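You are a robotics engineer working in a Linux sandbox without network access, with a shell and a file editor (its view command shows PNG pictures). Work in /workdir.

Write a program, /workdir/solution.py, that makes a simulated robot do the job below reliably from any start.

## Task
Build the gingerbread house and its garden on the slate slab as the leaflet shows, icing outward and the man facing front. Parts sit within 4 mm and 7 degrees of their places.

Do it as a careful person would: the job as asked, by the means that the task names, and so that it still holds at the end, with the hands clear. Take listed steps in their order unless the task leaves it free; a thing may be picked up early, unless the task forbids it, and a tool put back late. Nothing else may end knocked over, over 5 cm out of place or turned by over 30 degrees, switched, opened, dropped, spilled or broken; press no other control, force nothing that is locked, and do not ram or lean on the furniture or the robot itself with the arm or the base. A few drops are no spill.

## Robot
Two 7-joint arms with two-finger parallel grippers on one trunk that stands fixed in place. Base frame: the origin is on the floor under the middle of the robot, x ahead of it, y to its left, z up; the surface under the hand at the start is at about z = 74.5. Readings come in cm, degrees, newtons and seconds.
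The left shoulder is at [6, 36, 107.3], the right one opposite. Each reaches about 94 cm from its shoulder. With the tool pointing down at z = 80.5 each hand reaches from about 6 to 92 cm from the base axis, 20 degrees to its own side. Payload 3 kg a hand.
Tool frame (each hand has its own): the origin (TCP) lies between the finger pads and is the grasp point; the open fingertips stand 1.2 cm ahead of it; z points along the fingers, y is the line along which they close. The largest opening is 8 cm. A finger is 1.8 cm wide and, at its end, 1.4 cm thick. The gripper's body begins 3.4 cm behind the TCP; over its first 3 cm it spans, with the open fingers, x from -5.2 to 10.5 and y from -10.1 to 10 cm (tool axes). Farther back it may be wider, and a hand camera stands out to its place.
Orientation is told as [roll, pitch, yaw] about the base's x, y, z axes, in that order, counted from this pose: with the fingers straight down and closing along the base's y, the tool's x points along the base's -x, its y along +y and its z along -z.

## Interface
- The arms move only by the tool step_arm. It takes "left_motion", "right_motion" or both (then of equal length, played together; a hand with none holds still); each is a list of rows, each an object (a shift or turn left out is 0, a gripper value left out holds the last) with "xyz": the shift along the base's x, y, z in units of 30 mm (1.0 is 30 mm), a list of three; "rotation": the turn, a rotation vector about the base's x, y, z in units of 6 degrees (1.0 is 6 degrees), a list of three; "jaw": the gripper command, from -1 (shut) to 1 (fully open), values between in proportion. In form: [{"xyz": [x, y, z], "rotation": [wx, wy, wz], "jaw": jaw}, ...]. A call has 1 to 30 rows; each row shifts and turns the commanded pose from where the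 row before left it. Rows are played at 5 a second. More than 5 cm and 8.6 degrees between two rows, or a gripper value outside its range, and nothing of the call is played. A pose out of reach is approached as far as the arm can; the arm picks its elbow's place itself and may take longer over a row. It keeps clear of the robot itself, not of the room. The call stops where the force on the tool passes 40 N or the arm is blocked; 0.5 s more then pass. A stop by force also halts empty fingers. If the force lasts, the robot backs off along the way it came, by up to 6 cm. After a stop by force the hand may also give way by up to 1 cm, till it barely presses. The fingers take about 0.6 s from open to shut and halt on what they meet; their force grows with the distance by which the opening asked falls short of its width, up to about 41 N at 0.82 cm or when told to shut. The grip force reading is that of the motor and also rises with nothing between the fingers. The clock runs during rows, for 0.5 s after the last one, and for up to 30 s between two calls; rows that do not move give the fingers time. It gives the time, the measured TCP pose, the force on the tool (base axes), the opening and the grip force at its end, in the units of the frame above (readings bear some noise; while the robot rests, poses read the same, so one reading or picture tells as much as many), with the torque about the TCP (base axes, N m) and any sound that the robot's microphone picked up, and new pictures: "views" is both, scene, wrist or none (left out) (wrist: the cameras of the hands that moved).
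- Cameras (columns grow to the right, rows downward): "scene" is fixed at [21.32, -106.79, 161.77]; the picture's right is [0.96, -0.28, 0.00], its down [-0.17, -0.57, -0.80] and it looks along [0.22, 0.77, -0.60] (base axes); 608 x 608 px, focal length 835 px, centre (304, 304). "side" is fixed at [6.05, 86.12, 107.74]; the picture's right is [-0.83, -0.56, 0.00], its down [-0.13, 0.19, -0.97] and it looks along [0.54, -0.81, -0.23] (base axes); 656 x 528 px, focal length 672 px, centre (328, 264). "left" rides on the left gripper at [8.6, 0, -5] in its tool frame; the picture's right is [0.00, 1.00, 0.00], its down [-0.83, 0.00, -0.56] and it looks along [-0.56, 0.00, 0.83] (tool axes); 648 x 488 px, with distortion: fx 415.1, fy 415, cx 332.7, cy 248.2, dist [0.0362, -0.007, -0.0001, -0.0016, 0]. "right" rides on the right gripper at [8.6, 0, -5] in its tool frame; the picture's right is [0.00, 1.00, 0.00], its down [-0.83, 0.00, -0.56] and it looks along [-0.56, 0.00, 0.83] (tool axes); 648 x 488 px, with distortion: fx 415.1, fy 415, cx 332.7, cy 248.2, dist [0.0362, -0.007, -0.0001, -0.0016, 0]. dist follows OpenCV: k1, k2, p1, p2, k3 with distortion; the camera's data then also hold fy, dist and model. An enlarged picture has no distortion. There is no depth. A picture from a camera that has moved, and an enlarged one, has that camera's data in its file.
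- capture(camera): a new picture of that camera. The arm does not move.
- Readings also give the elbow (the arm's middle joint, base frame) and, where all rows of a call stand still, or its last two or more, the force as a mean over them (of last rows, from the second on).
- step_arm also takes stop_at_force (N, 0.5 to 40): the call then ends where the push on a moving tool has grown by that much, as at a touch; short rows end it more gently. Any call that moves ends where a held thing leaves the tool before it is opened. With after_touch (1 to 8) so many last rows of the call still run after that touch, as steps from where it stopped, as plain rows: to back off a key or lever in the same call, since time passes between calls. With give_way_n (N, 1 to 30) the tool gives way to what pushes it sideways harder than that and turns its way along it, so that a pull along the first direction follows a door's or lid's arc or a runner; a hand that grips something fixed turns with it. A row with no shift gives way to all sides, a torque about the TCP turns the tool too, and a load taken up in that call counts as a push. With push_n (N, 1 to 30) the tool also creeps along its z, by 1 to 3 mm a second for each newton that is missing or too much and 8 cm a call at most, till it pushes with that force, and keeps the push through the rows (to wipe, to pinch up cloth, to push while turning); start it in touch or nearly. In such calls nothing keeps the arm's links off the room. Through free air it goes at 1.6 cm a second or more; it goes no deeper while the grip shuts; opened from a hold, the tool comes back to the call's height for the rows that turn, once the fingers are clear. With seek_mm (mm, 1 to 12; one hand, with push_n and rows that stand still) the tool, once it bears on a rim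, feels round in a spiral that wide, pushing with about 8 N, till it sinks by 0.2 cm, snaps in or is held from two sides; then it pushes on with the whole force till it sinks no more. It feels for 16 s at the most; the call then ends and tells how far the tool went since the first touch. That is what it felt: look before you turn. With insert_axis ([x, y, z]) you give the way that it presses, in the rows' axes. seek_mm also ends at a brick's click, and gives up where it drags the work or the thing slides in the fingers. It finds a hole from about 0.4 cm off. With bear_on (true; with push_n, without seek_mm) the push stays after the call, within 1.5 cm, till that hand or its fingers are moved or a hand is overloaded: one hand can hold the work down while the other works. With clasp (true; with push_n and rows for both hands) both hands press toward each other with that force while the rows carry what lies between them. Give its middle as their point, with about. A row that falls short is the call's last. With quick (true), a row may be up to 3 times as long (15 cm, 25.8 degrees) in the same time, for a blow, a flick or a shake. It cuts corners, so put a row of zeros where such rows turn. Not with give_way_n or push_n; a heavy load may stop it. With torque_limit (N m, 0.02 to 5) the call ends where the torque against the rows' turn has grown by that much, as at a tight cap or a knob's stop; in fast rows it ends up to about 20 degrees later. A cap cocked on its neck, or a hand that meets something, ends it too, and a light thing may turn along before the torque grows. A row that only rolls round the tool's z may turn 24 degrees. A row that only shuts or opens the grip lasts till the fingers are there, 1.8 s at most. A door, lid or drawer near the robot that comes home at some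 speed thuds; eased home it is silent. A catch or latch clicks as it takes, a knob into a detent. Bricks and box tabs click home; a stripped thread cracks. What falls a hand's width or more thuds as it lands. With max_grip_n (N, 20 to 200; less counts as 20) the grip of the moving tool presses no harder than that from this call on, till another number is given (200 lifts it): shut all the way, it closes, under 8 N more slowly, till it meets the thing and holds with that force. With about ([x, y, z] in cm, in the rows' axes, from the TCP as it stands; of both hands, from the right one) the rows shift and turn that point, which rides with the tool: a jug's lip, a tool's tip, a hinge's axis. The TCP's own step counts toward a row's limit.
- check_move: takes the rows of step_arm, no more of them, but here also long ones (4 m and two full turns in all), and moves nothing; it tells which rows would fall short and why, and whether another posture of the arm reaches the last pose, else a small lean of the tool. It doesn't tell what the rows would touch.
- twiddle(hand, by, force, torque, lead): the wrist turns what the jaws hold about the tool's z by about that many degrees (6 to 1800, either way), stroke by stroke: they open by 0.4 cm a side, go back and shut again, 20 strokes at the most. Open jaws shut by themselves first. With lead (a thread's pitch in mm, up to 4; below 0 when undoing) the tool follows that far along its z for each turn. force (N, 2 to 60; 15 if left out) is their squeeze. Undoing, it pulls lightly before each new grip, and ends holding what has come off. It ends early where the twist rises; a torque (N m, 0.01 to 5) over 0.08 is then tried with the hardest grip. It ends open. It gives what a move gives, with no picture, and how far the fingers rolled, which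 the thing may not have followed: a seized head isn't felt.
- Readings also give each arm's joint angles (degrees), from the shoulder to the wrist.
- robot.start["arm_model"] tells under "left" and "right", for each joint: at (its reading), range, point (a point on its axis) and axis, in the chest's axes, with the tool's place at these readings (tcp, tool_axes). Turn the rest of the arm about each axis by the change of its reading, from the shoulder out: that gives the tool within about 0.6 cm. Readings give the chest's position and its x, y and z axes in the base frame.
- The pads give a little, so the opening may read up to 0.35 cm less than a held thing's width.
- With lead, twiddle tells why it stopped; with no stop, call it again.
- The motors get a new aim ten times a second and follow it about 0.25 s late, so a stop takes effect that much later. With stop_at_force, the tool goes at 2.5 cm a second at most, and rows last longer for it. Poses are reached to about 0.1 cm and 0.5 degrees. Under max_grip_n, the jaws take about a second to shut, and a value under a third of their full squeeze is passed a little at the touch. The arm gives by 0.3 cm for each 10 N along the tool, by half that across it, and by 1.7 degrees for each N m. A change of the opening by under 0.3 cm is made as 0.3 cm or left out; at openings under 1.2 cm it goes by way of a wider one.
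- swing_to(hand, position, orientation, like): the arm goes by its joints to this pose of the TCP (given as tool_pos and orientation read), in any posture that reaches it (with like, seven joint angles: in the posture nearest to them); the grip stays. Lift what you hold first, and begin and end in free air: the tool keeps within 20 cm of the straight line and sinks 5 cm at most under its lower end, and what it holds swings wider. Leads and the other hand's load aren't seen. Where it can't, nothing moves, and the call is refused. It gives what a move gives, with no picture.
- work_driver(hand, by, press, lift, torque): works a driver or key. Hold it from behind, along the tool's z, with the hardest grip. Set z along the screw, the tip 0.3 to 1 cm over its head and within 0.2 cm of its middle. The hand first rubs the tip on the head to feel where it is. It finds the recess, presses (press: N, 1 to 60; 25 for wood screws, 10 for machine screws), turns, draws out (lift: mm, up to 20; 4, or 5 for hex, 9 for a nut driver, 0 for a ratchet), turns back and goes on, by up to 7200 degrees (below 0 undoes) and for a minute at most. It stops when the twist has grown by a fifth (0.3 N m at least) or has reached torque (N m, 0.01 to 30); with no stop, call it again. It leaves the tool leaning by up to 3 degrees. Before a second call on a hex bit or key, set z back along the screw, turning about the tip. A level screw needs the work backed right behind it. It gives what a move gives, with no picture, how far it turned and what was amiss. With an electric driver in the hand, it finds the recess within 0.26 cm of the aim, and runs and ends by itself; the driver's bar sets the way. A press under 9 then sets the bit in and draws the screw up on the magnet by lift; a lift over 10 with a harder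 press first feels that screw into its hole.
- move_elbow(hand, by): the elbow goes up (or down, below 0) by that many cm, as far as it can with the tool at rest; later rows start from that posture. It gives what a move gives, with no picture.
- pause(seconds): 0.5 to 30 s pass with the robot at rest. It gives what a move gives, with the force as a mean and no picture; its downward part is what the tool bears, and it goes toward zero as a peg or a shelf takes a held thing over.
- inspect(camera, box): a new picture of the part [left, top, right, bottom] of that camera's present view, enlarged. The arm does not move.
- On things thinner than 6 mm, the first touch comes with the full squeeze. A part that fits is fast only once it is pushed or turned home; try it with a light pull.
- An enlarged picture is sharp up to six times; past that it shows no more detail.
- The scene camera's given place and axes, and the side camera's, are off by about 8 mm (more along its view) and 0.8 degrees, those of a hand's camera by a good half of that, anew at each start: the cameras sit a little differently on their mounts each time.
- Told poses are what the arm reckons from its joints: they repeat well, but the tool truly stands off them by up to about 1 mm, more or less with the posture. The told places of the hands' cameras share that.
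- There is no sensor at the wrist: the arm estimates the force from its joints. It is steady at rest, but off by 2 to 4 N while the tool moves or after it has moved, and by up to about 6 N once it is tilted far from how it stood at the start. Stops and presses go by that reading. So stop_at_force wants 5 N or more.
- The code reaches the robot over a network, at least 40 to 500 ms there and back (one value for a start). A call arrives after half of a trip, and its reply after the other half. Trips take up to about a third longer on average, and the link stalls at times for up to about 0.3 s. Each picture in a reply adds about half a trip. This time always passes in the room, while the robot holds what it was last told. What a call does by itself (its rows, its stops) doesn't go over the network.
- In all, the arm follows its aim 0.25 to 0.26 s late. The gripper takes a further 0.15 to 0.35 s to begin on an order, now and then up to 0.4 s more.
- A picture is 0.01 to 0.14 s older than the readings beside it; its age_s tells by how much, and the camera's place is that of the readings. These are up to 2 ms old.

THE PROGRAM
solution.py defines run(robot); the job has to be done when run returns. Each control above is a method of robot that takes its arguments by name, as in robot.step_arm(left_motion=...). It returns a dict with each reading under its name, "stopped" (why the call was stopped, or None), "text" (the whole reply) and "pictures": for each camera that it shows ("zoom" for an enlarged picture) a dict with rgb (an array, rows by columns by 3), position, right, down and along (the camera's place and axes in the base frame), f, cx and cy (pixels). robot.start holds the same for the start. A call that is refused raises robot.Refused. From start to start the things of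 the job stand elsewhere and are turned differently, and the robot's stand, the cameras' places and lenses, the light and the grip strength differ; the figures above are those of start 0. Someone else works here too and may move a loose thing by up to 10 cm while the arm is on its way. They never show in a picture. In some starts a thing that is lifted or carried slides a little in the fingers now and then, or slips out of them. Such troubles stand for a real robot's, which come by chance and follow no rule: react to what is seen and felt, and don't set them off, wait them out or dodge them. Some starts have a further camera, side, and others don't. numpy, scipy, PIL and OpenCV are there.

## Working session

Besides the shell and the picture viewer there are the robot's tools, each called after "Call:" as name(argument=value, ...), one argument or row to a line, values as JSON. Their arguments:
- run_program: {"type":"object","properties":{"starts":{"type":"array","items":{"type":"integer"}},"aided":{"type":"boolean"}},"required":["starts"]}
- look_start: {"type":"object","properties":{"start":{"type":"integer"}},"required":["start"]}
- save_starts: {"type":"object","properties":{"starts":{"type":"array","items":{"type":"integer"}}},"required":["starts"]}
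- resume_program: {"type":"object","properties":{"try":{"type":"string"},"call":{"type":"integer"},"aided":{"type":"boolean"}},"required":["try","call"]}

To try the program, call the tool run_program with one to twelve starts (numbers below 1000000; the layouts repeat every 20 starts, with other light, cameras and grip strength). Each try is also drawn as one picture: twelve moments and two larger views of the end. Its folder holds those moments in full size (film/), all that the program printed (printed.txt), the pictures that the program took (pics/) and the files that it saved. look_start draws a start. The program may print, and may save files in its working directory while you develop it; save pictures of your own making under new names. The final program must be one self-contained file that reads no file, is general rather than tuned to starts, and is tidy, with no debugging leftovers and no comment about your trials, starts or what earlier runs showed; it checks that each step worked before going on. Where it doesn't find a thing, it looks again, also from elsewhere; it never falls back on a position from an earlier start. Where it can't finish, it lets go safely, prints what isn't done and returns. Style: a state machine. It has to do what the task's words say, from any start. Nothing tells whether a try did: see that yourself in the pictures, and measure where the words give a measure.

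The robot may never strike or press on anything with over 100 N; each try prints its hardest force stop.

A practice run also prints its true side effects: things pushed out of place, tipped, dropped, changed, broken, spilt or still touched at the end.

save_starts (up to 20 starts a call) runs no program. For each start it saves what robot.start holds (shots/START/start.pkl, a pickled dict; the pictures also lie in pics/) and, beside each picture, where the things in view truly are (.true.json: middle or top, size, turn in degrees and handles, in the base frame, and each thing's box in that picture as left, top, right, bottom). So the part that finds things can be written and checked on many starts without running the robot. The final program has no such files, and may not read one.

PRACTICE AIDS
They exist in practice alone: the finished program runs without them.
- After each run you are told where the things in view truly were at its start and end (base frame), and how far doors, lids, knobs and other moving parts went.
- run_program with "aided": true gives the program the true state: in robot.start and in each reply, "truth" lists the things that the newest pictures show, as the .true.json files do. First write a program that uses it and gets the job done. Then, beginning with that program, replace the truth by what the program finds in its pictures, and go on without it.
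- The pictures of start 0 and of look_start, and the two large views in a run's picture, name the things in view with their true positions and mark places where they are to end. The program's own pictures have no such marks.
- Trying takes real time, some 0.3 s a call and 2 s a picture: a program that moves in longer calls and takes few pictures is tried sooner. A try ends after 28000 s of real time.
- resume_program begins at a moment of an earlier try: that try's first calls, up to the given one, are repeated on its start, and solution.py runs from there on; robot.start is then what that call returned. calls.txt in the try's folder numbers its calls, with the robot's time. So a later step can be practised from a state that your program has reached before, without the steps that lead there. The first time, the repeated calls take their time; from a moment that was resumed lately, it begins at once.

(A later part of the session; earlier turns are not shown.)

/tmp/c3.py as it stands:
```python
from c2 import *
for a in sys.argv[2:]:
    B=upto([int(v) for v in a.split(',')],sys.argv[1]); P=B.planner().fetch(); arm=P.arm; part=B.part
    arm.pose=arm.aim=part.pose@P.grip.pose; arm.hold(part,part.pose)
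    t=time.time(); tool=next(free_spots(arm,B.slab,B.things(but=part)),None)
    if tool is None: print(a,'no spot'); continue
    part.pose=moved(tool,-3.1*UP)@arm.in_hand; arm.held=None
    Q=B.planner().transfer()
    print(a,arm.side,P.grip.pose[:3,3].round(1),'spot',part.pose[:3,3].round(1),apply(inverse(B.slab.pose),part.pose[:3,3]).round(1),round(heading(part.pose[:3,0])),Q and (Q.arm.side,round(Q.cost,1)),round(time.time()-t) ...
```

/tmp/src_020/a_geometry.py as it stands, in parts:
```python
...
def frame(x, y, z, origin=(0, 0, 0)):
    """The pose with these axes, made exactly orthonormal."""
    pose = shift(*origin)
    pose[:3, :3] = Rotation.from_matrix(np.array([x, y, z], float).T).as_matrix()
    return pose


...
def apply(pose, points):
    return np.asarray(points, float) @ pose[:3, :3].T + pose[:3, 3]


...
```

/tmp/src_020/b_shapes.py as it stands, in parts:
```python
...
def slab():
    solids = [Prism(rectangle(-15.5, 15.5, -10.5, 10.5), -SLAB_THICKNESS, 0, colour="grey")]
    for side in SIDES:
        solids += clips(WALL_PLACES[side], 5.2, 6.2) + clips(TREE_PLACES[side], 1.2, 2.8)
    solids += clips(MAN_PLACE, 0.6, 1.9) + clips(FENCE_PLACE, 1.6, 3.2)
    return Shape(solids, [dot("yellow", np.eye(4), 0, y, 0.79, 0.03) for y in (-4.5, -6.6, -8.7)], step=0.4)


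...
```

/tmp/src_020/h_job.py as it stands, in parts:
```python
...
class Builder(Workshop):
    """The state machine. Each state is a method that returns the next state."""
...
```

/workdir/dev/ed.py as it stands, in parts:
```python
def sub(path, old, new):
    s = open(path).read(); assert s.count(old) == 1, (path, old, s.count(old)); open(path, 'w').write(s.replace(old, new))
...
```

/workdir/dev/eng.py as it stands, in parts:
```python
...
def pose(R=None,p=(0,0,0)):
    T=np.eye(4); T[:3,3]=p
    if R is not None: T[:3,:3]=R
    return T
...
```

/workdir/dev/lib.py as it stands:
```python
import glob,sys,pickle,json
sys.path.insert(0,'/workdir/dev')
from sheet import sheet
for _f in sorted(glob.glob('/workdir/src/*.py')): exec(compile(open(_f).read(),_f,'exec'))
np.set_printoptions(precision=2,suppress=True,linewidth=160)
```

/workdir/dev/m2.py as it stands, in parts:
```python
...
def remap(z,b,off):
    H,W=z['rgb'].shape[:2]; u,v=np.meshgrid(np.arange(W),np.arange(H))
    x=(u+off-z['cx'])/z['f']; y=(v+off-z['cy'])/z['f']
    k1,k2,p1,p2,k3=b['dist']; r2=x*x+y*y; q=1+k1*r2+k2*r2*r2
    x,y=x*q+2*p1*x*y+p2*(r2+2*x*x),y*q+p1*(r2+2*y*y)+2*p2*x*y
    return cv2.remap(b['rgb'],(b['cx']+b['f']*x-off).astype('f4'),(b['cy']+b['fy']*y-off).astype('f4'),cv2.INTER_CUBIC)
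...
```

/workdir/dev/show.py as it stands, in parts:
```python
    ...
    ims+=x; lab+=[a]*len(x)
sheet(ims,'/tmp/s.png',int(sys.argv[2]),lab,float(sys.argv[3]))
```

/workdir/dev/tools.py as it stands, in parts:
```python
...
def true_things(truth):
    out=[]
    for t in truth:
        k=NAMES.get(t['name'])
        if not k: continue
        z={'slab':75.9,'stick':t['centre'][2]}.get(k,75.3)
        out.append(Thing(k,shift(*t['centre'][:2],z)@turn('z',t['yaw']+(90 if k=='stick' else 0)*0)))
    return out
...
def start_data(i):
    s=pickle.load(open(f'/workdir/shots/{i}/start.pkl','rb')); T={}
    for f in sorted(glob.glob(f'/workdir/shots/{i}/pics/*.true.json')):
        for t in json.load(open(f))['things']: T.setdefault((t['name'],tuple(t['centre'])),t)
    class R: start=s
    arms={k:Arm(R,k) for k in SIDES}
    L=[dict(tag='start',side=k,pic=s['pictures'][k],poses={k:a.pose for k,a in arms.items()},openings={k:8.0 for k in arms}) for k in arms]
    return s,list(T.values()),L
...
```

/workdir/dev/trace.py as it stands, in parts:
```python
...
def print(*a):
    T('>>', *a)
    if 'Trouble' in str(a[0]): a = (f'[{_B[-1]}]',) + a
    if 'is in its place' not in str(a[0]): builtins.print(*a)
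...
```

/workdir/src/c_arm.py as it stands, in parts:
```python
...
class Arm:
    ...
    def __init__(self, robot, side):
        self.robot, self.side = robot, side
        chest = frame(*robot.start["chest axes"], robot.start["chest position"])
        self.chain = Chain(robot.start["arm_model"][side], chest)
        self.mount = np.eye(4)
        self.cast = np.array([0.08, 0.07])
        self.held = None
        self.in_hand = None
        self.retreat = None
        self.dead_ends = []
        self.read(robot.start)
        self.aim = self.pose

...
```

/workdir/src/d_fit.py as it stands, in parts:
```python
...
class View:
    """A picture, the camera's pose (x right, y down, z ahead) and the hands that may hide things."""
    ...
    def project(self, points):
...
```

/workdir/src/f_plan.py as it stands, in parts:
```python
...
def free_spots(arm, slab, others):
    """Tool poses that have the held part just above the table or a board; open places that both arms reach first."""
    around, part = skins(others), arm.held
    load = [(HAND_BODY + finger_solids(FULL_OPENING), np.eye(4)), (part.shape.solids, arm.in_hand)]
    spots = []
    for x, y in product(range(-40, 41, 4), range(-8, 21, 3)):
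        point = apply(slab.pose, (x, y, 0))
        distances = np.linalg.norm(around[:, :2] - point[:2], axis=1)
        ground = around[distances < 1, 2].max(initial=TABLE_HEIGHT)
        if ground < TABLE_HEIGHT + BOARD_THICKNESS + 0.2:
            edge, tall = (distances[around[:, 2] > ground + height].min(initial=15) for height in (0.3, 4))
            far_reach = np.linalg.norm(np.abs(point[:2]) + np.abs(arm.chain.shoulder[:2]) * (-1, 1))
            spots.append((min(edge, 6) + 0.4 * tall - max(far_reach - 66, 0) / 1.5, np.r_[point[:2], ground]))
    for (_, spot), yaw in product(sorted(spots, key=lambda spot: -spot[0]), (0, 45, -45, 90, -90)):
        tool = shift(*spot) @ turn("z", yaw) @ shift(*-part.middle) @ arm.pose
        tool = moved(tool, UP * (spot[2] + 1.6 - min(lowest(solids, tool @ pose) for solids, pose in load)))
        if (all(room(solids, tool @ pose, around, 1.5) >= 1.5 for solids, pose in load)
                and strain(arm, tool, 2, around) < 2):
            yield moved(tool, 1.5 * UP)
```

```bash
cd /workdir; export PYTHONPATH=dev:/tmp:$PYTHONPATH; python3 - <<'EOF'
from tools import *
ims=[]
for i in (12,13,1,18,7,14,9,16):
    s,T,L=start_data(i); p=s['pictures']['scene']; slab=[t for t in true_things(T) if t.kind=='slab'][0]
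    v=View(p,frame(p['right'],p['down'],p['along'],p['position']),[],0)
    # top-down resampling of the table plane
    X,Y=np.meshgrid(np.arange(100,0,-.25),np.arange(70,-70,-.35),indexing='ij')
    P=v.project(np.stack([X,Y,0*X+74.5],-1)).astype('f4')
    im=cv2.remap(p['rgb'],P,None,cv2.INTER_LINEAR)[...,::-1].copy()
    for x in range(10,100,10): cv2.line(im,(0,int((100-x)*4)),(15,int((100-x)*4)),(0,255,255)); cv2.putText(im,str(x),(16,int((100-x)*4)+4),0,.4,(0,255,255))
    for x,y in product(range(-40,41,4),(-8,19)):
        q=apply(slab.pose,(x,y,0)); cv2.circle(im,(int((70-q[1])/.35),int((100-q[0])*4)),2,(255,0,0),-1)
    cv2.putText(im,f'{i} slab {slab.pose[0,3]:.0f}',(150,15),0,.5,(0,255,0)); ims.append(im)
cv2.imwrite('/tmp/s.png',np.vstack([np.hstack(ims[:4]),np.hstack(ims[4:])]))
EOF
```

```text
(no output)
```

View /tmp/s.png

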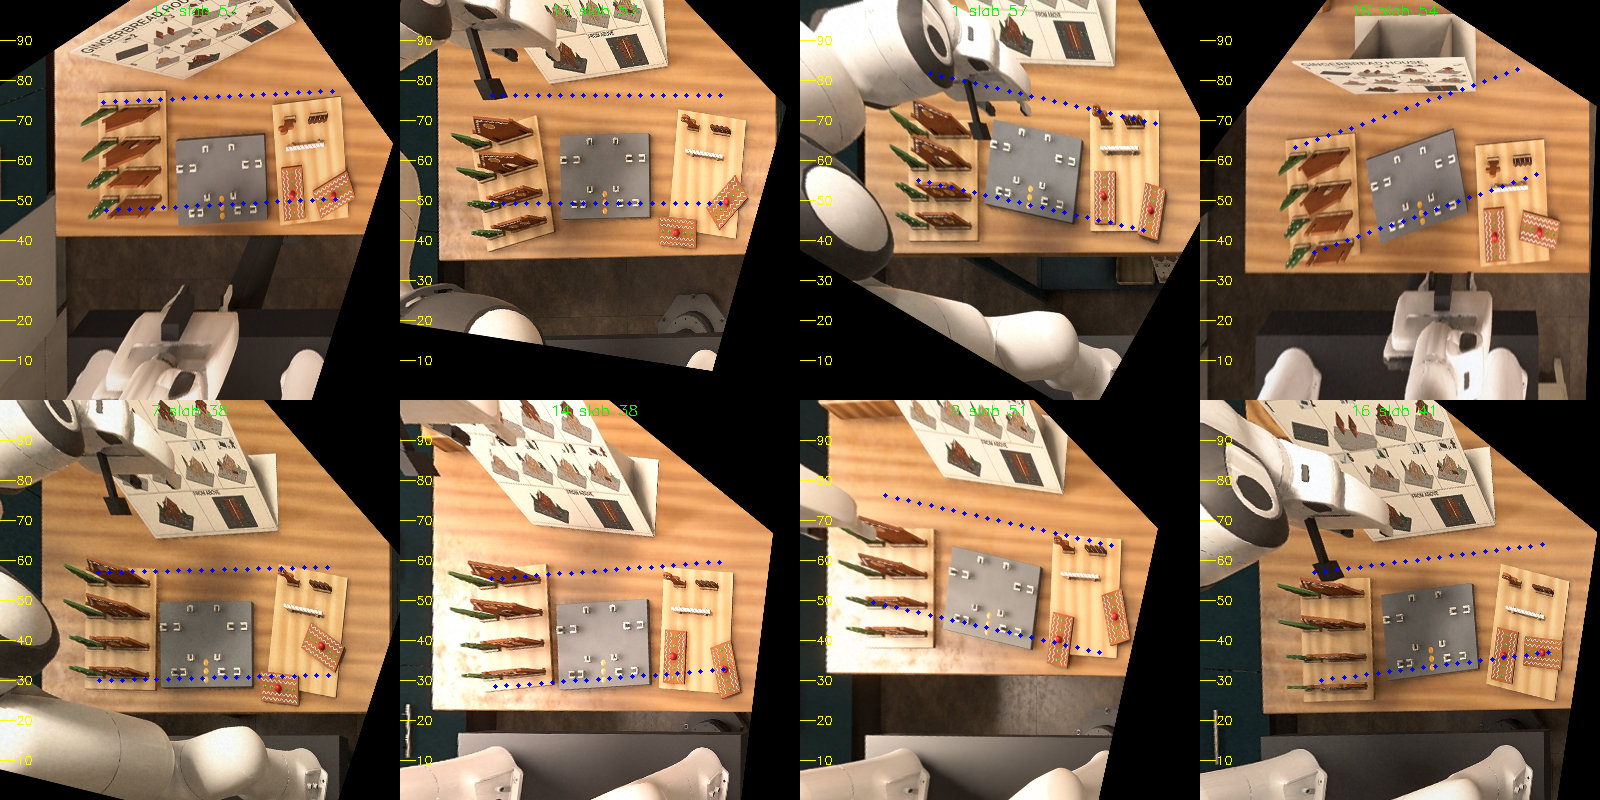

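```bash
cd /workdir; export PYTHONPATH=dev:/tmp:$PYTHONPATH; python3 - <<'EOF'
from ed import *
sub('src/f_plan.py','''    for x, y in product(range(-40, 41, 4), range(-8, 21, 3)):
        point = apply(slab.pose, (x, y, 0))
''','''    for x, y in product(range(-9, 21, 2), range(-39, 40, 3)):
        point = slab.middle + (x, y, 0)
''')
EOF
(timeout 570 python3 /tmp/c3.py "right tall tree" 9,58,-7,-76 12,58,-5,-80 2,58,-4,-76 3,58,-6,-76 13,58,-5,-76 > /tmp/p1.txt 2>&1 & timeout 500 python3 /tmp/c3.py "fence" 4,38,-12,-100 4,39,-12,-100 16,38,-12,-100 > /tmp/p2.txt 2>&1; wait); cat /tmp/p1.txt /tmp/p2.txt
cat > dev/stopover.py <<'EOF'


# ======== dev only: the first attempt at some parts goes by way of a free spot
_decide = Builder.decide; _done = set()
def decide(self):
    if self.step.name in ('right tall tree', 'fence', 'left wall') and self.step.name not in _done and self.slab.pose[0, 3] > 0:
        _done.add(self.step.name); self.in_the_way = True; builtins.print('stopover for', self.step.name)
    return _decide(self)
Builder.decide = decide
EOF
./build.sh dev/trace.py dev/stopover.py
```

```text
9,58,-7,-76 left [0.  0.  6.2] spot [49.  14.  75.3] [-22.6  -3.7  -0.6] 0 ('right', np.float64(3.4)) 12
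12,58,-5,-80 left [0.  0.  6.2] spot [51.  16.  75.3] [-21.9  -3.2  -0.6] -89 ('right', np.float64(3.4)) 10
2,58,-4,-76 left [0.  0.  6.2] spot [49.  14.  74.5] [-19.6  -4.4  -1.4] -41 ('right', np.float64(3.6)) 12
3,58,-6,-76 left [0.  0.  6.2] spot [49.  15.  75.3] [-22.6  -3.7  -0.6] -93 ('right', np.float64(3.4)) 11
13,58,-5,-76 left [0.  0.  6.2] spot [51.  16.  75.3] [-22.1  -1.7  -0.6] -79 ('right', np.float64(3.4)) 9
4,38,-12,-100 right [-0.1  0.   2.6] spot [57.   3.  74.5] [-18.1  16.1  -1.4] -45 ('left', np.float64(3.7)) 14
4,39,-12,-100 right [-0.1  0.   2.6] spot [58.   3.  74.5] [-18.1  16.1  -1.4] -45 ('left', np.float64(3.7)) 14
16,38,-12,-100 right [-0.1  0.   2.6] spot [57.   3.  74.5] [-18.1  16.1  -1.4] -56 ('left', np.float64(3.7)) 12
2415 solution.py
```

Call:
run_program(
  starts=[52,55,56,58],
)

```text
start 52: the program ran to its end; ended at 1289 s after 767 calls; force stops 0; side effects: none; picture: runs/024_start52/film.png
truly, at the start (base frame, cm): slate slab middle [56.8, -7.0, 75.6], turned -88.0 degrees; gingerbread wall middle [52.3, 20.2, 78.3], turned -89.0 degrees; gingerbread door gable middle [66.8, 20.4, 80.9], turned -89.0 degrees; short biscuit tree middle [52.2, 31.7, 78.3], turned -89.0 degrees; tall biscuit tree middle [66.7, 31.9, 79.3], turned -89.0 degrees; gingerbread roof middle [53.5, -31.9, 76.4], turned -85.0 degrees; gingerbread wall middle [59.3, 20.3, 78.3], turned -89.0 degrees; gingerbread plain gable middle [74.8, 20.5, 80.9], turned -89.0 degrees; short biscuit tree middle [59.2, 31.8, 78.3], turned -89.0 degrees; tall biscuit tree middle [74.7, 32.0, 79.3], turned -89.0 degrees; gingerbread roof middle [53.2, -46.0, 76.4], turned 23.0 degrees; gingerbread man middle [71.5, -31.0, 78.6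], turned -85.0 degrees; chocolate biscuit fence middle [72.3, -40.9, 77.0], turned -85.0 degrees; candy stick middle [65.4, -36.5, 76.6], turned 5.0 degrees; first biscuit board middle [63.8, 24.4, 75.3], turned -89.0 degrees; second biscuit board middle [61.0, -37.8, 75.4], turned -85.0 degrees
truly, at the end (base frame, cm): slate slab middle [56.8, -7.0, 75.6], turned -88.0 degrees; gingerbread wall middle [59.2, -2.4, 78.9], turned -178.0 degrees; gingerbread door gable middle [54.8, -7.1, 81.5], turned -88.0 degrees; short biscuit tree middle [61.3, -18.1, 78.9], turned -88.0 degrees; tall biscuit tree middle [61.2, -18.0, 79.9], turned -178.0 degrees; gingerbread roof middle [59.5, -10.5, 85.6], turned 92.0 degrees; gingerbread wall middle [59.5, -11.4, 78.9], turned 2.0 degrees; gingerbread plain gable middle [63.9, -6.7, 81.5], turned 93.0 degrees; short biscuit tree middle [60.3, 4.4, 78.9], turned -88.0 degrees; tall biscuit tree middle [60.3, 4.3, 79.9], turned 3.0 degrees; gingerbread roof middle [59.2, -3.4, 85.6], turned 92.0 degrees; gingerbread man middle [49.5, 1.1, 79.2], turned -89.0 degrees; chocolate biscuit fence middle [50.2, -15.8, 77.6], turned -88.0 degrees; candy stick middle [59.3, -6.9, 87.7], turned 92.0 degrees
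stopover for left wall
[carry] Trouble: the right hand was stopped on its way down
stopover for right tall tree
stopover for fence
The house and its garden are built.

start 55: the program ran to its end; ended at 1090 s after 700 calls; force stops 0; side effects: none; picture: runs/024_start55/film.png
truly, at the start (base frame, cm): slate slab middle [53.4, -10.6, 75.6], turned -92.0 degrees; gingerbread wall middle [45.6, 15.3, 78.3], turned -88.0 degrees; gingerbread door gable middle [60.1, 15.7, 80.9], turned -88.0 degrees; short biscuit tree middle [45.3, 26.8, 78.3], turned -88.0 degrees; tall biscuit tree middle [59.8, 27.2, 79.3], turned -88.0 degrees; gingerbread roof middle [50.0, -37.0, 76.4], turned -90.0 degrees; gingerbread wall middle [52.6, 15.5, 78.3], turned -88.0 degrees; gingerbread plain gable middle [68.1, 15.9, 80.9], turned -88.0 degrees; short biscuit tree middle [52.3, 27.0, 78.3], turned -88.0 degrees; tall biscuit tree middle [67.8, 27.4, 79.3], turned -88.0 degrees; gingerbread roof middle [44.9, -54.4, 76.4], turned -29.0 degrees; gingerbread man middle [68.0, -37.5, 78.6], turned -90.0 degrees; chocolate biscuit fence middle [68.0, -47.5, 77.0], turned -90.0 degrees; candy stick middle [61.5, -42.5, 76.6], turned 2.0 degrees; first biscuit board middle [57.0, 19.6, 75.3], turned -88.0 degrees; second biscuit board middle [57.0, -43.5, 75.4], turned -90.0 degrees
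truly, at the end (base frame, cm): slate slab middle [53.4, -10.6, 75.6], turned -92.0 degrees; gingerbread wall middle [56.0, -6.2, 78.9], turned 178.0 degrees; gingerbread door gable middle [51.4, -10.6, 81.5], turned -92.0 degrees; short biscuit tree middle [57.1, -21.9, 78.9], turned -91.0 degrees; tall biscuit tree middle [57.1, -21.9, 79.9], turned 178.0 degrees; gingerbread roof middle [55.8, -14.3, 85.6], turned -92.0 degrees; gingerbread wall middle [55.7, -15.2, 78.9], turned -2.0 degrees; gingerbread plain gable middle [60.3, -10.8, 81.5], turned 88.0 degrees; short biscuit tree middle [57.7, 0.5, 78.9], turned -92.0 degrees; tall biscuit tree middle [57.7, 0.6, 79.9], turned -1.0 degrees; gingerbread roof middle [55.9, -7.1, 85.6], turned -92.0 degrees; gingerbread man middle [46.6, -2.0, 79.2], turned -92.0 degrees; chocolate biscuit fence middle [46.2, -18.9, 77.6], turned 88.0 degrees; candy stick middle [55.9, -10.7, 87.7], turned 88.0 degrees; second biscuit board middle [57.0, -43.5, 75.4], turned -90.0 degrees
stopover for left wall
stopover for right tall tree
stopover for fence
The house and its garden are built.

start 56: the program ran to its end; ended at 1537 s after 741 calls; force stops 0; side effects: none; picture: runs/024_start56/film.png
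truly, at the start (base frame, cm): slate slab middle [41.4, -11.6, 75.6], turned -85.0 degrees; gingerbread wall middle [28.4, 16.7, 78.3], turned -89.0 degrees; gingerbread door gable middle [42.9, 16.8, 80.9], turned -89.0 degrees; short biscuit tree middle [28.3, 28.2, 78.3], turned -89.0 degrees; tall biscuit tree middle [42.8, 28.3, 79.3], turned -89.0 degrees; gingerbread roof middle [35.3, -37.0, 76.4], turned -101.0 degrees; gingerbread wall middle [35.4, 16.7, 78.3], turned -89.0 degrees; gingerbread plain gable middle [50.9, 16.9, 80.9], turned -89.0 degrees; short biscuit tree middle [35.3, 28.2, 78.3], turned -89.0 degrees; tall biscuit tree middle [50.8, 28.4, 79.3], turned -89.0 degrees; gingerbread roof middle [35.8, -50.1, 76.4], turned 174.0 degrees; gingerbread man middle [52.9, -40.9, 78.6], turned -101.0 degrees; chocolate biscuit fence middle [51.0, -50.8, 77.0], turned -101.0 degrees; candy stick middle [45.5, -44.6, 76.6], turned -12.0 degrees; first biscuit board middle [39.9, 20.8, 75.3], turned -89.0 degrees; gingerbread leaflet middle [75.2, -12.3, 87.8], turned -85.0 degrees
truly, at the end (base frame, cm): slate slab middle [41.4, -11.6, 75.6], turned -85.0 degrees; gingerbread wall middle [43.5, -6.9, 78.9], turned -175.0 degrees; gingerbread door gable middle [39.5, -11.8, 81.5], turned -85.0 degrees; short biscuit tree middle [46.3, -22.5, 78.9], turned -85.0 degrees; tall biscuit tree middle [46.4, -22.4, 79.9], turned -175.0 degrees; gingerbread roof middle [43.6, -7.8, 85.6], turned 95.0 degrees; gingerbread wall middle [44.3, -15.8, 78.9], turned 5.0 degrees; gingerbread plain gable middle [48.4, -11.0, 81.5], turned 95.0 degrees; short biscuit tree middle [44.5, 0.0, 78.9], turned -85.0 degrees; tall biscuit tree middle [44.5, 0.0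, 79.9], turned 5.0 degrees; gingerbread roof middle [44.3, -14.9, 85.6], turned -85.0 degrees; gingerbread man middle [33.7, -3.7, 79.2], turned -85.0 degrees; chocolate biscuit fence middle [35.1, -20.6, 77.6], turned -86.0 degrees; candy stick middle [43.9, -11.4, 87.7], turned 95.0 degrees; second biscuit board middle [40.9, -44.7, 75.4], turned -101.0 degrees
stopover for left wall
stopover for right tall tree
stopover for fence
The house and its garden are built.

start 58: the program ran to its end; ended at 1611 s after 836 calls; force stops 0; side effects: none; picture: runs/024_start58/film.png
truly, at the start (base frame, cm): slate slab middle [54.4, -7.0, 75.6], turned -76.0 degrees; gingerbread wall middle [40.1, 20.7, 78.3], turned -86.0 degrees; gingerbread door gable middle [54.6, 21.8, 80.9], turned -86.0 degrees; short biscuit tree middle [39.2, 32.2, 78.3], turned -86.0 degrees; tall biscuit tree middle [53.7, 33.3, 79.3], turned -86.0 degrees; gingerbread roof middle [42.6, -33.9, 76.4], turned -86.0 degrees; gingerbread wall middle [47.1, 21.3, 78.3], turned -86.0 degrees; gingerbread plain gable middle [62.5, 22.4, 80.9], turned -86.0 degrees; short biscuit tree middle [46.2, 32.7, 78.3], turned -86.0 degrees; tall biscuit tree middle [61.7, 33.9, 79.3], turned -86.0 degrees; gingerbread roof middle [43.7, -49.2, 76.4], turned 169.0 degrees; gingerbread man middle [60.6, -33.2, 78.6], turned -86.0 degrees; chocolate biscuit fence middle [61.3, -43.2, 77.0], turned -86.0 degrees; candy stick middle [54.4, -38.6, 76.6], turned 5.0 degrees; first biscuit board middle [51.3, 25.6, 75.3], turned -86.0 degrees; gingerbread leaflet middle [86.8, -5.9, 87.8], turned -89.0 degrees
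truly, at the end (base frame, cm): slate slab middle [54.4, -7.0, 75.6], turned -76.0 degrees; gingerbread wall middle [55.6, -2.0, 78.9], turned -165.0 degrees; gingerbread door gable middle [52.4, -7.5, 81.5], turned -76.0 degrees; short biscuit tree middle [61.0, -16.9, 78.9], turned -76.0 degrees; tall biscuit tree middle [61.1, -16.9, 79.9], turned -166.0 degrees; gingerbread roof middle [55.9, -2.9, 85.6], turned -76.0 degrees; gingerbread wall middle [57.9, -10.7, 78.9], turned 14.0 degrees; gingerbread plain gable middle [61.1, -5.2, 81.5], turned 105.0 degrees; short biscuit tree middle [55.5, 4.9, 78.9], turned -76.0 degrees; tall biscuit tree middle [55.5, 4.9, 79.9], turned 14.0 degrees; gingerbread roof middle [57.8, -9.8, 85.6], turned -75.0 degrees; gingerbread man middle [45.5, -0.5, 79.2], turned -77.0 degrees; chocolate biscuit fence middle [49.7, -17.0, 77.6], turned 104.0 degrees; candy stick middle [56.8, -6.3, 87.7], turned -75.0 degrees; second biscuit board middle [50.1, -40.0, 75.4], turned -86.0 degrees
stopover for left wall
stopover for right tall tree
stopover for fence
[drag] Trouble: the stick is no longer where it was
[decide] Trouble: no grip fits the stick
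The house and its garden are built.
```

```bash
cd /workdir; export PYTHONPATH=dev:/tmp:$PYTHONPATH; grep -n -B8 -A22 "stopped on its way down" runs/024_start52/trace.txt | cut -c1-230 | grep -v "slab v"; echo; sed -n '/^locate \[candy/,/^check \[candy/p' runs/024_start58/trace.txt | grep -v -E "slab v|(wall|gable|roof|tree|man|fence) v" | cut -c1-200; grep -c REFUSED runs/024_*/trace.txt; grep -h -E "SHORT|force" runs/024_*/trace.txt | cut -c1-200
```

```text
154-   fit#102 door gable v[53] agree 0.71 seen 70 [ 0.21 -0.19 -0.1   0.13  0.33  0.11]
155-grasp [door gable] call 189 t 307.2 real 371
156-   fit#103 door gable v[54] agree 0.67 seen 75 [ 0.01 -0.01  0.04 -0.1  -0.54 -0.32]
157-   closed 0.68
158-lift [door gable] call 193 t 310.6 real 377
159-carry [door gable] call 194 t 314.3 real 380
160-   setting left [-0.    0.    9.25] w 0.68 tilt 0 0 drop 0.05 cost 0.1 0s
161-   SHORT right [23.57  0.1 ] [110.  -51.8 -30.8 134.6 -54.6  91.6  87.3] clock: 336.0 left_tool_pos: [54.83, -7.08, 92.89] left_orientation: [-0.1, -0.1, -87.7] left_ft_force: [0.0, -1.3, -0.4] left_torque: [0.09, -0.1, -0.
162:>> Trouble: the right hand was stopped on its way down
163-recover [door gable] call 204 t 336.0 real 417
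164-search [door gable] call 205 t 336.0 real 422
167-   fit#106 plain gable v[55, 56] agree 0.61 seen 81 [-0.04  0.01  0.02 -0.16 -0.23 -0.47]
168-   fit#107 plain gable v[55, 56] agree 0.65 seen 76 [-0.04  0.02 -0.01 -0.39 -0.21 -0.45]
169-   fit#108 tall tree v[55, 56] agree 0.53 seen 4 [-0.    0.01  0.01 -0.    0.   -0.03]
170-   fit#109 tall tree v[55, 56] agree 0.58 seen 4 [ 0.12 -0.06  0.   -0.16 -0.33  0.25]
171-   fit#110 wall v[55, 56] agree 0.87 seen 213 [-0.01  0.03 -0.06  0.34  0.32  0.21]
172-   fit#111 wall v[55, 56] agree 0.26 seen 305 [-0.01  0.03 -0.05  0.36  0.27  0.19]
173-   fit#112 wall v[55, 56] agree 0.69 seen 417 [-0.01  0.03 -0.06  0.4   0.08 -0.12]
174-   fit#113 wall v[55, 56] agree 0.40 seen 298 [-0.01  0.01 -0.05  0.37 -0.   -0.13]
175-   fit#114 man v[55, 56] agree 0.79 seen 22 [ 0.02 -0.2   0.01 -0.46  0.32 -0.34]
176-   fit#115 man v[55, 56] agree 0.70 seen 17 [ 0.01 -0.21  0.01 -0.33  0.3  -0.27]
177-   fit#116 short tree v[55, 56] agree 0.54 seen 24 [-0.2  -0.08 -0.07  0.18  0.68  0.13]
178-   fit#117 short tree v[55, 56] agree 0.61 seen 46 [-0.19 -0.01 -0.15  0.46  0.04  0.18]
179-   fit#118 fence v[55, 56] agree 0.00 seen 0 [0. 0. 0. 0. 0. 0.]
180-   fit#119 stick v[55, 56] agree 0.62 seen 38 [ 0.08 -0.05  0.04 -0.25 -0.09  0.4 ]
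181-   fit#120 roof v[55, 56] agree 0.81 seen 147 [-0.   -0.18  0.04  0.46  0.18  0.25]
182-   fit#121 roof v[55, 56] agree 0.00 seen 0 [0. 0. 0. 0. 0. 0.]
183-choose [door gable] call 213 t 357.0 real 452
184-carry [door gable] call 213 t 357.0 real 452

locate [candy stick] call 341 t 639.0 real 752
   fit#133 stick v[103] agree 0.53 seen 122 [-0.04 -0.35 -0.09 -0.22 -0.84  0.03]
decide [candy stick] call 344 t 644.4 real 758
   transfer right [-0.   3.   0.8] w 1.0 tilt 1 0 drop 0.35 cost 4.3 1s
reach [candy stick] call 344 t 644.4 real 759
   fit#134 stick v[104] agree 0.67 seen 106 [ 0.09 -0.07  0.   -0.05 -0.   -0.02]
grasp [candy stick] call 347 t 649.3 real 762
   fit#135 stick v[105] agree 0.60 seen 100 [-0.05  0.    0.01  0.09  0.01  0.02]
   closed 0.89
lift [candy stick] call 351 t 653.5 real 768
carry [candy stick] call 352 t 658.5 real 770
   setting right [0.  3.  0.8] w 0.89 tilt 1 0 drop 0.05 cost 1.5 0s
   fit#138 stick v[106, 108] agree 0.46 seen 158 tool [ 0.32  0.03 -0.16 -0.16  0.31  0.18]
align [candy stick] call 361 t 675.4 real 794
   setting right [0.03 3.32 0.64] w 0.89 tilt 0 0 drop 0.35 cost 2.2 0s
   fit#141 stick v[109, 111] agree 0.46 seen 163 tool [ 0.34 -0.03  0.01 -0.14  0.08 -0.13]
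align [candy stick] call 365 t 678.7 real 800
   setting right [0.01 3.66 0.66] w 0.89 tilt 0 0 drop 0.35 cost 2.1 0s
   fit#144 stick v[112, 114] agree 0.43 seen 166 tool [ 0.26 -0.01  0.01 -0.13 -0.24  0.23]
align [candy stick] call 369 t 682.0 real 806
insert [candy stick] call 370 t 685.2 real 807
   fit#147 stick v[115, 117] agree 0.51 seen 163 tool [ 0.21  0.02  0.02 -0.09 -0.27 -0.09]
release [candy stick] call 376 t 690.4 real 819
check [candy stick] call 378 t 696.7 real 826
locate [candy stick] call 727 t 1383.2 real 1733
   fit#276 stick v[223] agree 0.31 seen 62 [ 0.09  0.03 -0.04 -0.12  0.45  0.25]
   fit#278 stick v[225] agree 0.33 seen 107 [-0.01 -0.07 -0.04  0.36 -0.88 -0.05]
   fit#280 stick v[227] agree 0.33 seen 68 [ 0.16  0.04 -0.08  0.21 -0.74 -0.53]
decide [candy stick] call 740 t 1406.8 real 1755
   transfer NO PLAN 0s
   relay NO PLAN 0s
   fetch NO PLAN 0s
   dragging ('right', 'tilt', 25, array([10.39,  6.  ,  0.  ]), np.float64(29.999999999999996)) 14s
drag [candy stick] call 740 t 1406.8 real 1769
   closed 0.0
   fit#281 stick v[228] agree 0.21 seen 69 [ 0.1   0.11 -0.12 -0.01  0.03 -0.24]
>> Trouble: the stick is no longer where it was
recover [candy stick] call 746 t 1431.3 real 1785
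search [candy stick] call 747 t 1431.3 real 1788
   fit#286 stick v[229, 230, 231, 232] agree 0.35 seen 364 [ 0.06  0.01 -0.01  0.15  0.4  -0.09]
choose [candy stick] call 758 t 1457.4 real 1808
locate [candy stick] call 758 t 1457.4 real 1808
   fit#295 stick v[234] agree 0.30 seen 63 [ 0.04 -0.08 -0.01 -0.12  0.19  0.01]
   fit#297 stick v[236] agree 0.29 seen 67 [ 0.11  0.03 -0.12  0.29 -1.15 -0.42]
   fit#299 stick v[238] agree 0.38 seen 90 [ 0.14 -0.06 -0.26  0.34 -0.26 -0.26]
decide [candy stick] call 773 t 1482.0 real 1833
   transfer NO PLAN 0s
   relay NO PLAN 0s
   fetch NO PLAN 0s
   dragging Plan(cost=inf, arm=None, grip=None, goal=None, drop=0.0) 8s
>> Trouble: no grip fits the stick
recover [candy stick] call 773 t 1482.0 real 1841
search [candy stick] call 774 t 1482.0 real 1849
   identify#304 v[239, 240, 241, 242] 1/1 3s stick [ 57.9 -21.   76.5] up [-0.    0.01  1.  ]
   fit#312 stick v[239, 240, 241, 242] agree 0.69 seen 389 [ 0.   -0.01  0.    0.25 -0.2   0.02]
choose [candy stick] call 791 t 1528.1 real 1881
locate [candy stick] call 791 t 1528.1 real 1881
   fit#314 stick v[244] agree 0.75 seen 122 [-0.02 -0.02 -0.08 -0.39  0.02 -0.09]
decide [candy stick] call 794 t 1536.5 real 1889
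   transfer right [-0.  -3.   0.8] w 1.0 tilt 0 0 drop 0.35 cost 4.6 0s
reach [candy stick] call 794 t 1536.5 real 1890
   fit#315 stick v[245] agree 0.79 seen 119 [0.03 0.09 0.02 0.11 0.01 0.14]
grasp [candy stick] call 797 t 1542.6 real 1894
   fit#316 stick v[246] agree 0.74 seen 72 [-0.02 -0.04  0.02  0.01  0.    0.01]
   closed 0.89
lift [candy stick] call 801 t 1547.0 real 1900
carry [candy stick] call 802 t 1551.9 real 1903
   setting right [ 0.  -3.   0.8] w 0.89 tilt 0 0 drop 0.05 cost 1.5 0s
   fit#319 stick v[247, 249] agree 0.61 seen 129 tool [-0.03 -0.05 -0.06  0.23  0.05  0.35]
align [candy stick] call 810 t 1564.7 real 1924
insert [candy stick] call 811 t 1567.9 real 1926
   fit#322 stick v[250, 252] agree 0.79 seen 81 tool [ 0.   -0.01  0.08  0.01 -0.01  0.15]
release [candy stick] call 817 t 1573.2 real 1940
check [candy stick] call 819 t 1579.9 real 1948
runs/024_start52/trace.txt:8
runs/024_start55/trace.txt:0
runs/024_start56/trace.txt:0
runs/024_start58/trace.txt:0
   STOP left stopped in row 15 (left hand): the force on the tool changed by as much as was asked; the  [] [-0.2, -0.1, 0.8] left to go [ 0.03  0.   -1.01] w 0.68
   SHORT right [23.57  0.1 ] [110.  -51.8 -30.8 134.6 -54.6  91.6  87.3] clock: 336.0 left_tool_pos: [54.83, -7.08, 92.89] left_orientation: [-0.1, -0.1, -87.7] left_ft_force: [0.0, -1.3, -0.4] left_t
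   STOP right stopped in row 3 (right hand): the force on the tool changed by as much as was asked; the  [] [-0.1, 0.7, 4.0] left to go [-0.15 -0.09 -0.47] w 0.88
   STOP left stopped in row 16 (left hand): the force on the tool changed by as much as was asked; the  [] [-1.3, -0.2, 0.5] left to go [-0.07  0.07 -0.98] w 0.64
   STOP right stopped in row 11 (right hand): the force on the tool changed by as much as was asked; the [] [0.5, 0.2, 1.4] left to go [-0.04 -0.06 -0.51] w 0.68
   STOP right stopped in row 14 (right hand): the force on the tool changed by as much as was asked; the [] [1.0, 0.3, 0.1] left to go [-0.04 -0.06 -1.81] w 0.64
   STOP left stopped in row 13 (left hand): the force on the tool changed by as much as was asked; the  [] [2.3, 0.8, -0.3] left to go [-0.04  0.   -1.81] w 0.68
   STOP left stopped in row 13 (left hand): the force on the tool changed by as much as was asked; the  [] [1.3, 1.6, 1.3] left to go [ 0.03  0.   -1.82] w 0.65
   STOP right stopped in row 10 (right hand): the force on the tool changed by as much as was asked; the [] [0.5, 2.1, -0.1] left to go [-0.01  0.   -0.54] w 0.68
   STOP right stopped in row 13 (right hand): the force on the tool changed by as much as was asked; the [] [0.5, 3.3, 0.6] left to go [-0.03 -0.03 -1.9 ] w 0.6
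   STOP right stopped in row 13 (right hand): the force on the tool changed by as much as was asked; the [] [0.8, 0.0, -0.3] left to go [-0.06 -0.02 -1.05] w 0.68
   SHORT right [0.3 0.2] [  13.     8.3   17.8  136.5    5.5   49.  -157.6] 
   STOP left stopped in row 13 (left hand): the force on the tool changed by as much as was asked; the  [] [-0.9, 0.4, 2.3] left to go [-0.01  0.05 -1.05] w 0.66
   STOP right stopped in row 14 (right hand): the force on the tool changed by as much as was asked; the [] [0.1, 1.1, -0.1] left to go [-0.1   0.   -0.93] w 0.64
   STOP left stopped in row 13 (left hand): the force on the tool changed by as much as was asked; the  [] [1.5, 0.7, -0.8] left to go [-0.05 -0.   -0.98] w 0.67
   STOP right stopped in row 11 (right hand): the force on the tool changed by as much as was asked; the [] [-0.4, -0.7, -1.3] left to go [-0.05 -0.03 -0.37] w 0.67
   STOP left stopped in row 13 (left hand): the force on the tool changed by as much as was asked; the  [] [1.5, -1.1, 0.6] left to go [-0.01  0.02 -1.77] w 0.65
   STOP right stopped in row 11 (right hand): the force on the tool changed by as much as was asked; the [] [-0.9, -0.3, 0.6] left to go [-0.03  0.   -0.6 ] w 0.67
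   STOP right stopped in row 14 (right hand): the force on the tool changed by as much as was asked; the [] [0.1, -0.1, -0.6] left to go [-0.03 -0.08 -1.79] w 0.65
```

```bash
cd /workdir; export PYTHONPATH=dev:/tmp:$PYTHONPATH; grep -n -B3 -A1 REFUSED runs/024_start52/trace.txt | cut -c1-150 | grep -v fit#; sed -n 195,206p runs/024_start52/calls.txt; echo; sed -n '/^check \[candy/,/^locate \[candy/p' runs/024_start58/trace.txt | grep -E "^[a-z]|stick|STOP|>>" | grep -v -E "^(decide|lift|align|choose|release|grasp)" | cut -c1-130 | head -90
```

```text
183-choose [door gable] call 213 t 357.0 real 452
184-carry [door gable] call 213 t 357.0 real 452
185-   setting left [-0.    0.    9.25] w 0.68 tilt 0 0 drop 0.05 cost 0.1 0s
186:   REFUSED swing_to it found no way there; nothing moved
187:   REFUSED swing_to it found no way there; nothing moved
188:   REFUSED swing_to it found no way there; nothing moved
189:   REFUSED swing_to it found no way there; nothing moved
--
546-take_over [fence] call 713 t 1201.7 real 1692
547-carry [fence] call 719 t 1218.3 real 1716
548-   setting right [-0.   -0.    3.25] w 0.64 tilt 60 0 drop 0.05 cost 2.8 0s
549:   REFUSED swing_to it found no way there; nothing moved
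550:   REFUSED swing_to it found no way there; nothing moved
--
564->> The fence is in its place.
565-choose [fence] call 746 t 1254.3 real 1781
566-review [] call 746 t 1254.3 real 1781
567:   REFUSED swing_to it found no way there; nothing moved
568:   REFUSED swing_to it found no way there; nothing moved
195 315.5 s step_arm
196 316.8 s swing_to
197 318.9 s swing_to
198 322.6 s step_arm
199 327.3 s step_arm
200 329.2 s swing_to
201 331.1 s swing_to
202 332.9 s swing_to
203 334.9 s swing_to
204 336.0 s step_arm
205 339.6 s pause
206 342.3 s swing_to

check [candy stick] call 378 t 696.7 real 826
   fit#150 stick v[118, 120] agree 0.55 seen 168 [ 0.15  0.04  0.07 -0.02 -0.24  0.27]
>> The candy stick is in its place.
locate [right short tree] call 381 t 696.7 real 829
reach [right short tree] call 385 t 704.8 real 849
carry [right short tree] call 399 t 742.6 real 880
insert [right short tree] call 413 t 769.4 real 933
check [right short tree] call 421 t 781.2 real 953
>> The right short tree is in its place.
locate [left short tree] call 424 t 781.2 real 956
reach [left short tree] call 428 t 788.5 real 970
carry [left short tree] call 438 t 811.1 real 988
insert [left short tree] call 449 t 827.4 real 1014
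check [left short tree] call 457 t 839.4 real 1033
>> The left short tree is in its place.
locate [right tall tree] call 460 t 839.4 real 1036
reach [right tall tree] call 464 t 846.9 real 1058
carry [right tall tree] call 474 t 880.5 real 1083
put_down [right tall tree] call 474 t 880.5 real 1083
   STOP left stopped in row 13 (left hand): the force on the tool changed by as much as was asked; the  [] [1.5, -1.1, 0.6] left t
search [right tall tree] call 480 t 893.5 real 1101
   fit#185 stick v[151, 152, 153, 154] agree 0.46 seen 158 [-0.1  -0.04 -0.01  0.04 -0.03 -0.02]
locate [right tall tree] call 499 t 929.0 real 1129
reach [right tall tree] call 503 t 935.7 real 1146
carry [right tall tree] call 519 t 977.0 real 1177
insert [right tall tree] call 531 t 1001.8 real 1209
check [right tall tree] call 540 t 1017.7 real 1232
>> The right tall tree is in its place.
locate [left tall tree] call 543 t 1017.7 real 1235
reach [left tall tree] call 549 t 1028.4 real 1251
carry [left tall tree] call 558 t 1051.3 real 1268
insert [left tall tree] call 569 t 1068.7 real 1291
check [left tall tree] call 578 t 1084.6 real 1316
>> The left tall tree is in its place.
locate [man] call 581 t 1084.6 real 1319
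reach [man] call 587 t 1095.3 real 1330
carry [man] call 596 t 1113.3 real 1346
insert [man] call 613 t 1149.5 real 1408
   STOP right stopped in row 11 (right hand): the force on the tool changed by as much as was asked; the [] [-0.9, -0.3, 0.6] left
check [man] call 626 t 1166.6 real 1460
>> The man is in its place.
locate [fence] call 629 t 1166.6 real 1463
reach [fence] call 634 t 1175.7 real 1483
carry [fence] call 642 t 1201.6 real 1505
put_down [fence] call 642 t 1201.6 real 1505
   STOP right stopped in row 14 (right hand): the force on the tool changed by as much as was asked; the [] [0.1, -0.1, -0.6] left
search [fence] call 655 t 1236.1 real 1566
   fit#244 stick v[201, 202, 203, 204] agree 0.31 seen 86 [-0.04 -0.1  -0.41 -0.11  1.35 -0.65]
locate [fence] call 673 t 1271.5 real 1597
reach [fence] call 676 t 1277.0 real 1620
carry [fence] call 685 t 1304.7 real 1641
insert [fence] call 698 t 1332.9 real 1684
check [fence] call 706 t 1345.0 real 1700
>> The fence is in its place.
review [] call 709 t 1345.0 real 1703
   fit#267 stick v[218, 219, 220, 221] agree 0.37 seen 365 [-0.44  0.55 -0.59 -0.79  0.5   0.23]
locate [candy stick] call 727 t 1383.2 real 1733
check [candy stick] call 819 t 1579.9 real 1948
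   fit#325 stick v[253, 255] agree 0.75 seen 196 [ 0.06 -0.    0.05 -0.03 -0.31  0.22]
>> The candy stick is in its place.
review [] call 822 t 1579.9 real 1951
   fit#330 stick v[256, 257, 258, 259] agree 0.68 seen 481 [-0.04  0.01  0.11 -0.59  0.02 -0.03]
finish [] call 834 t 1605.4 real 1973
>> The house and its garden are built.
mounts [array([-0.16, -0.04,  0.84, -0.42, -0.14, -0.05]), array([-0.06, -0.05, -0.94, -0.03, -0.11,  0.08])] casts [array([0.1 , 
```

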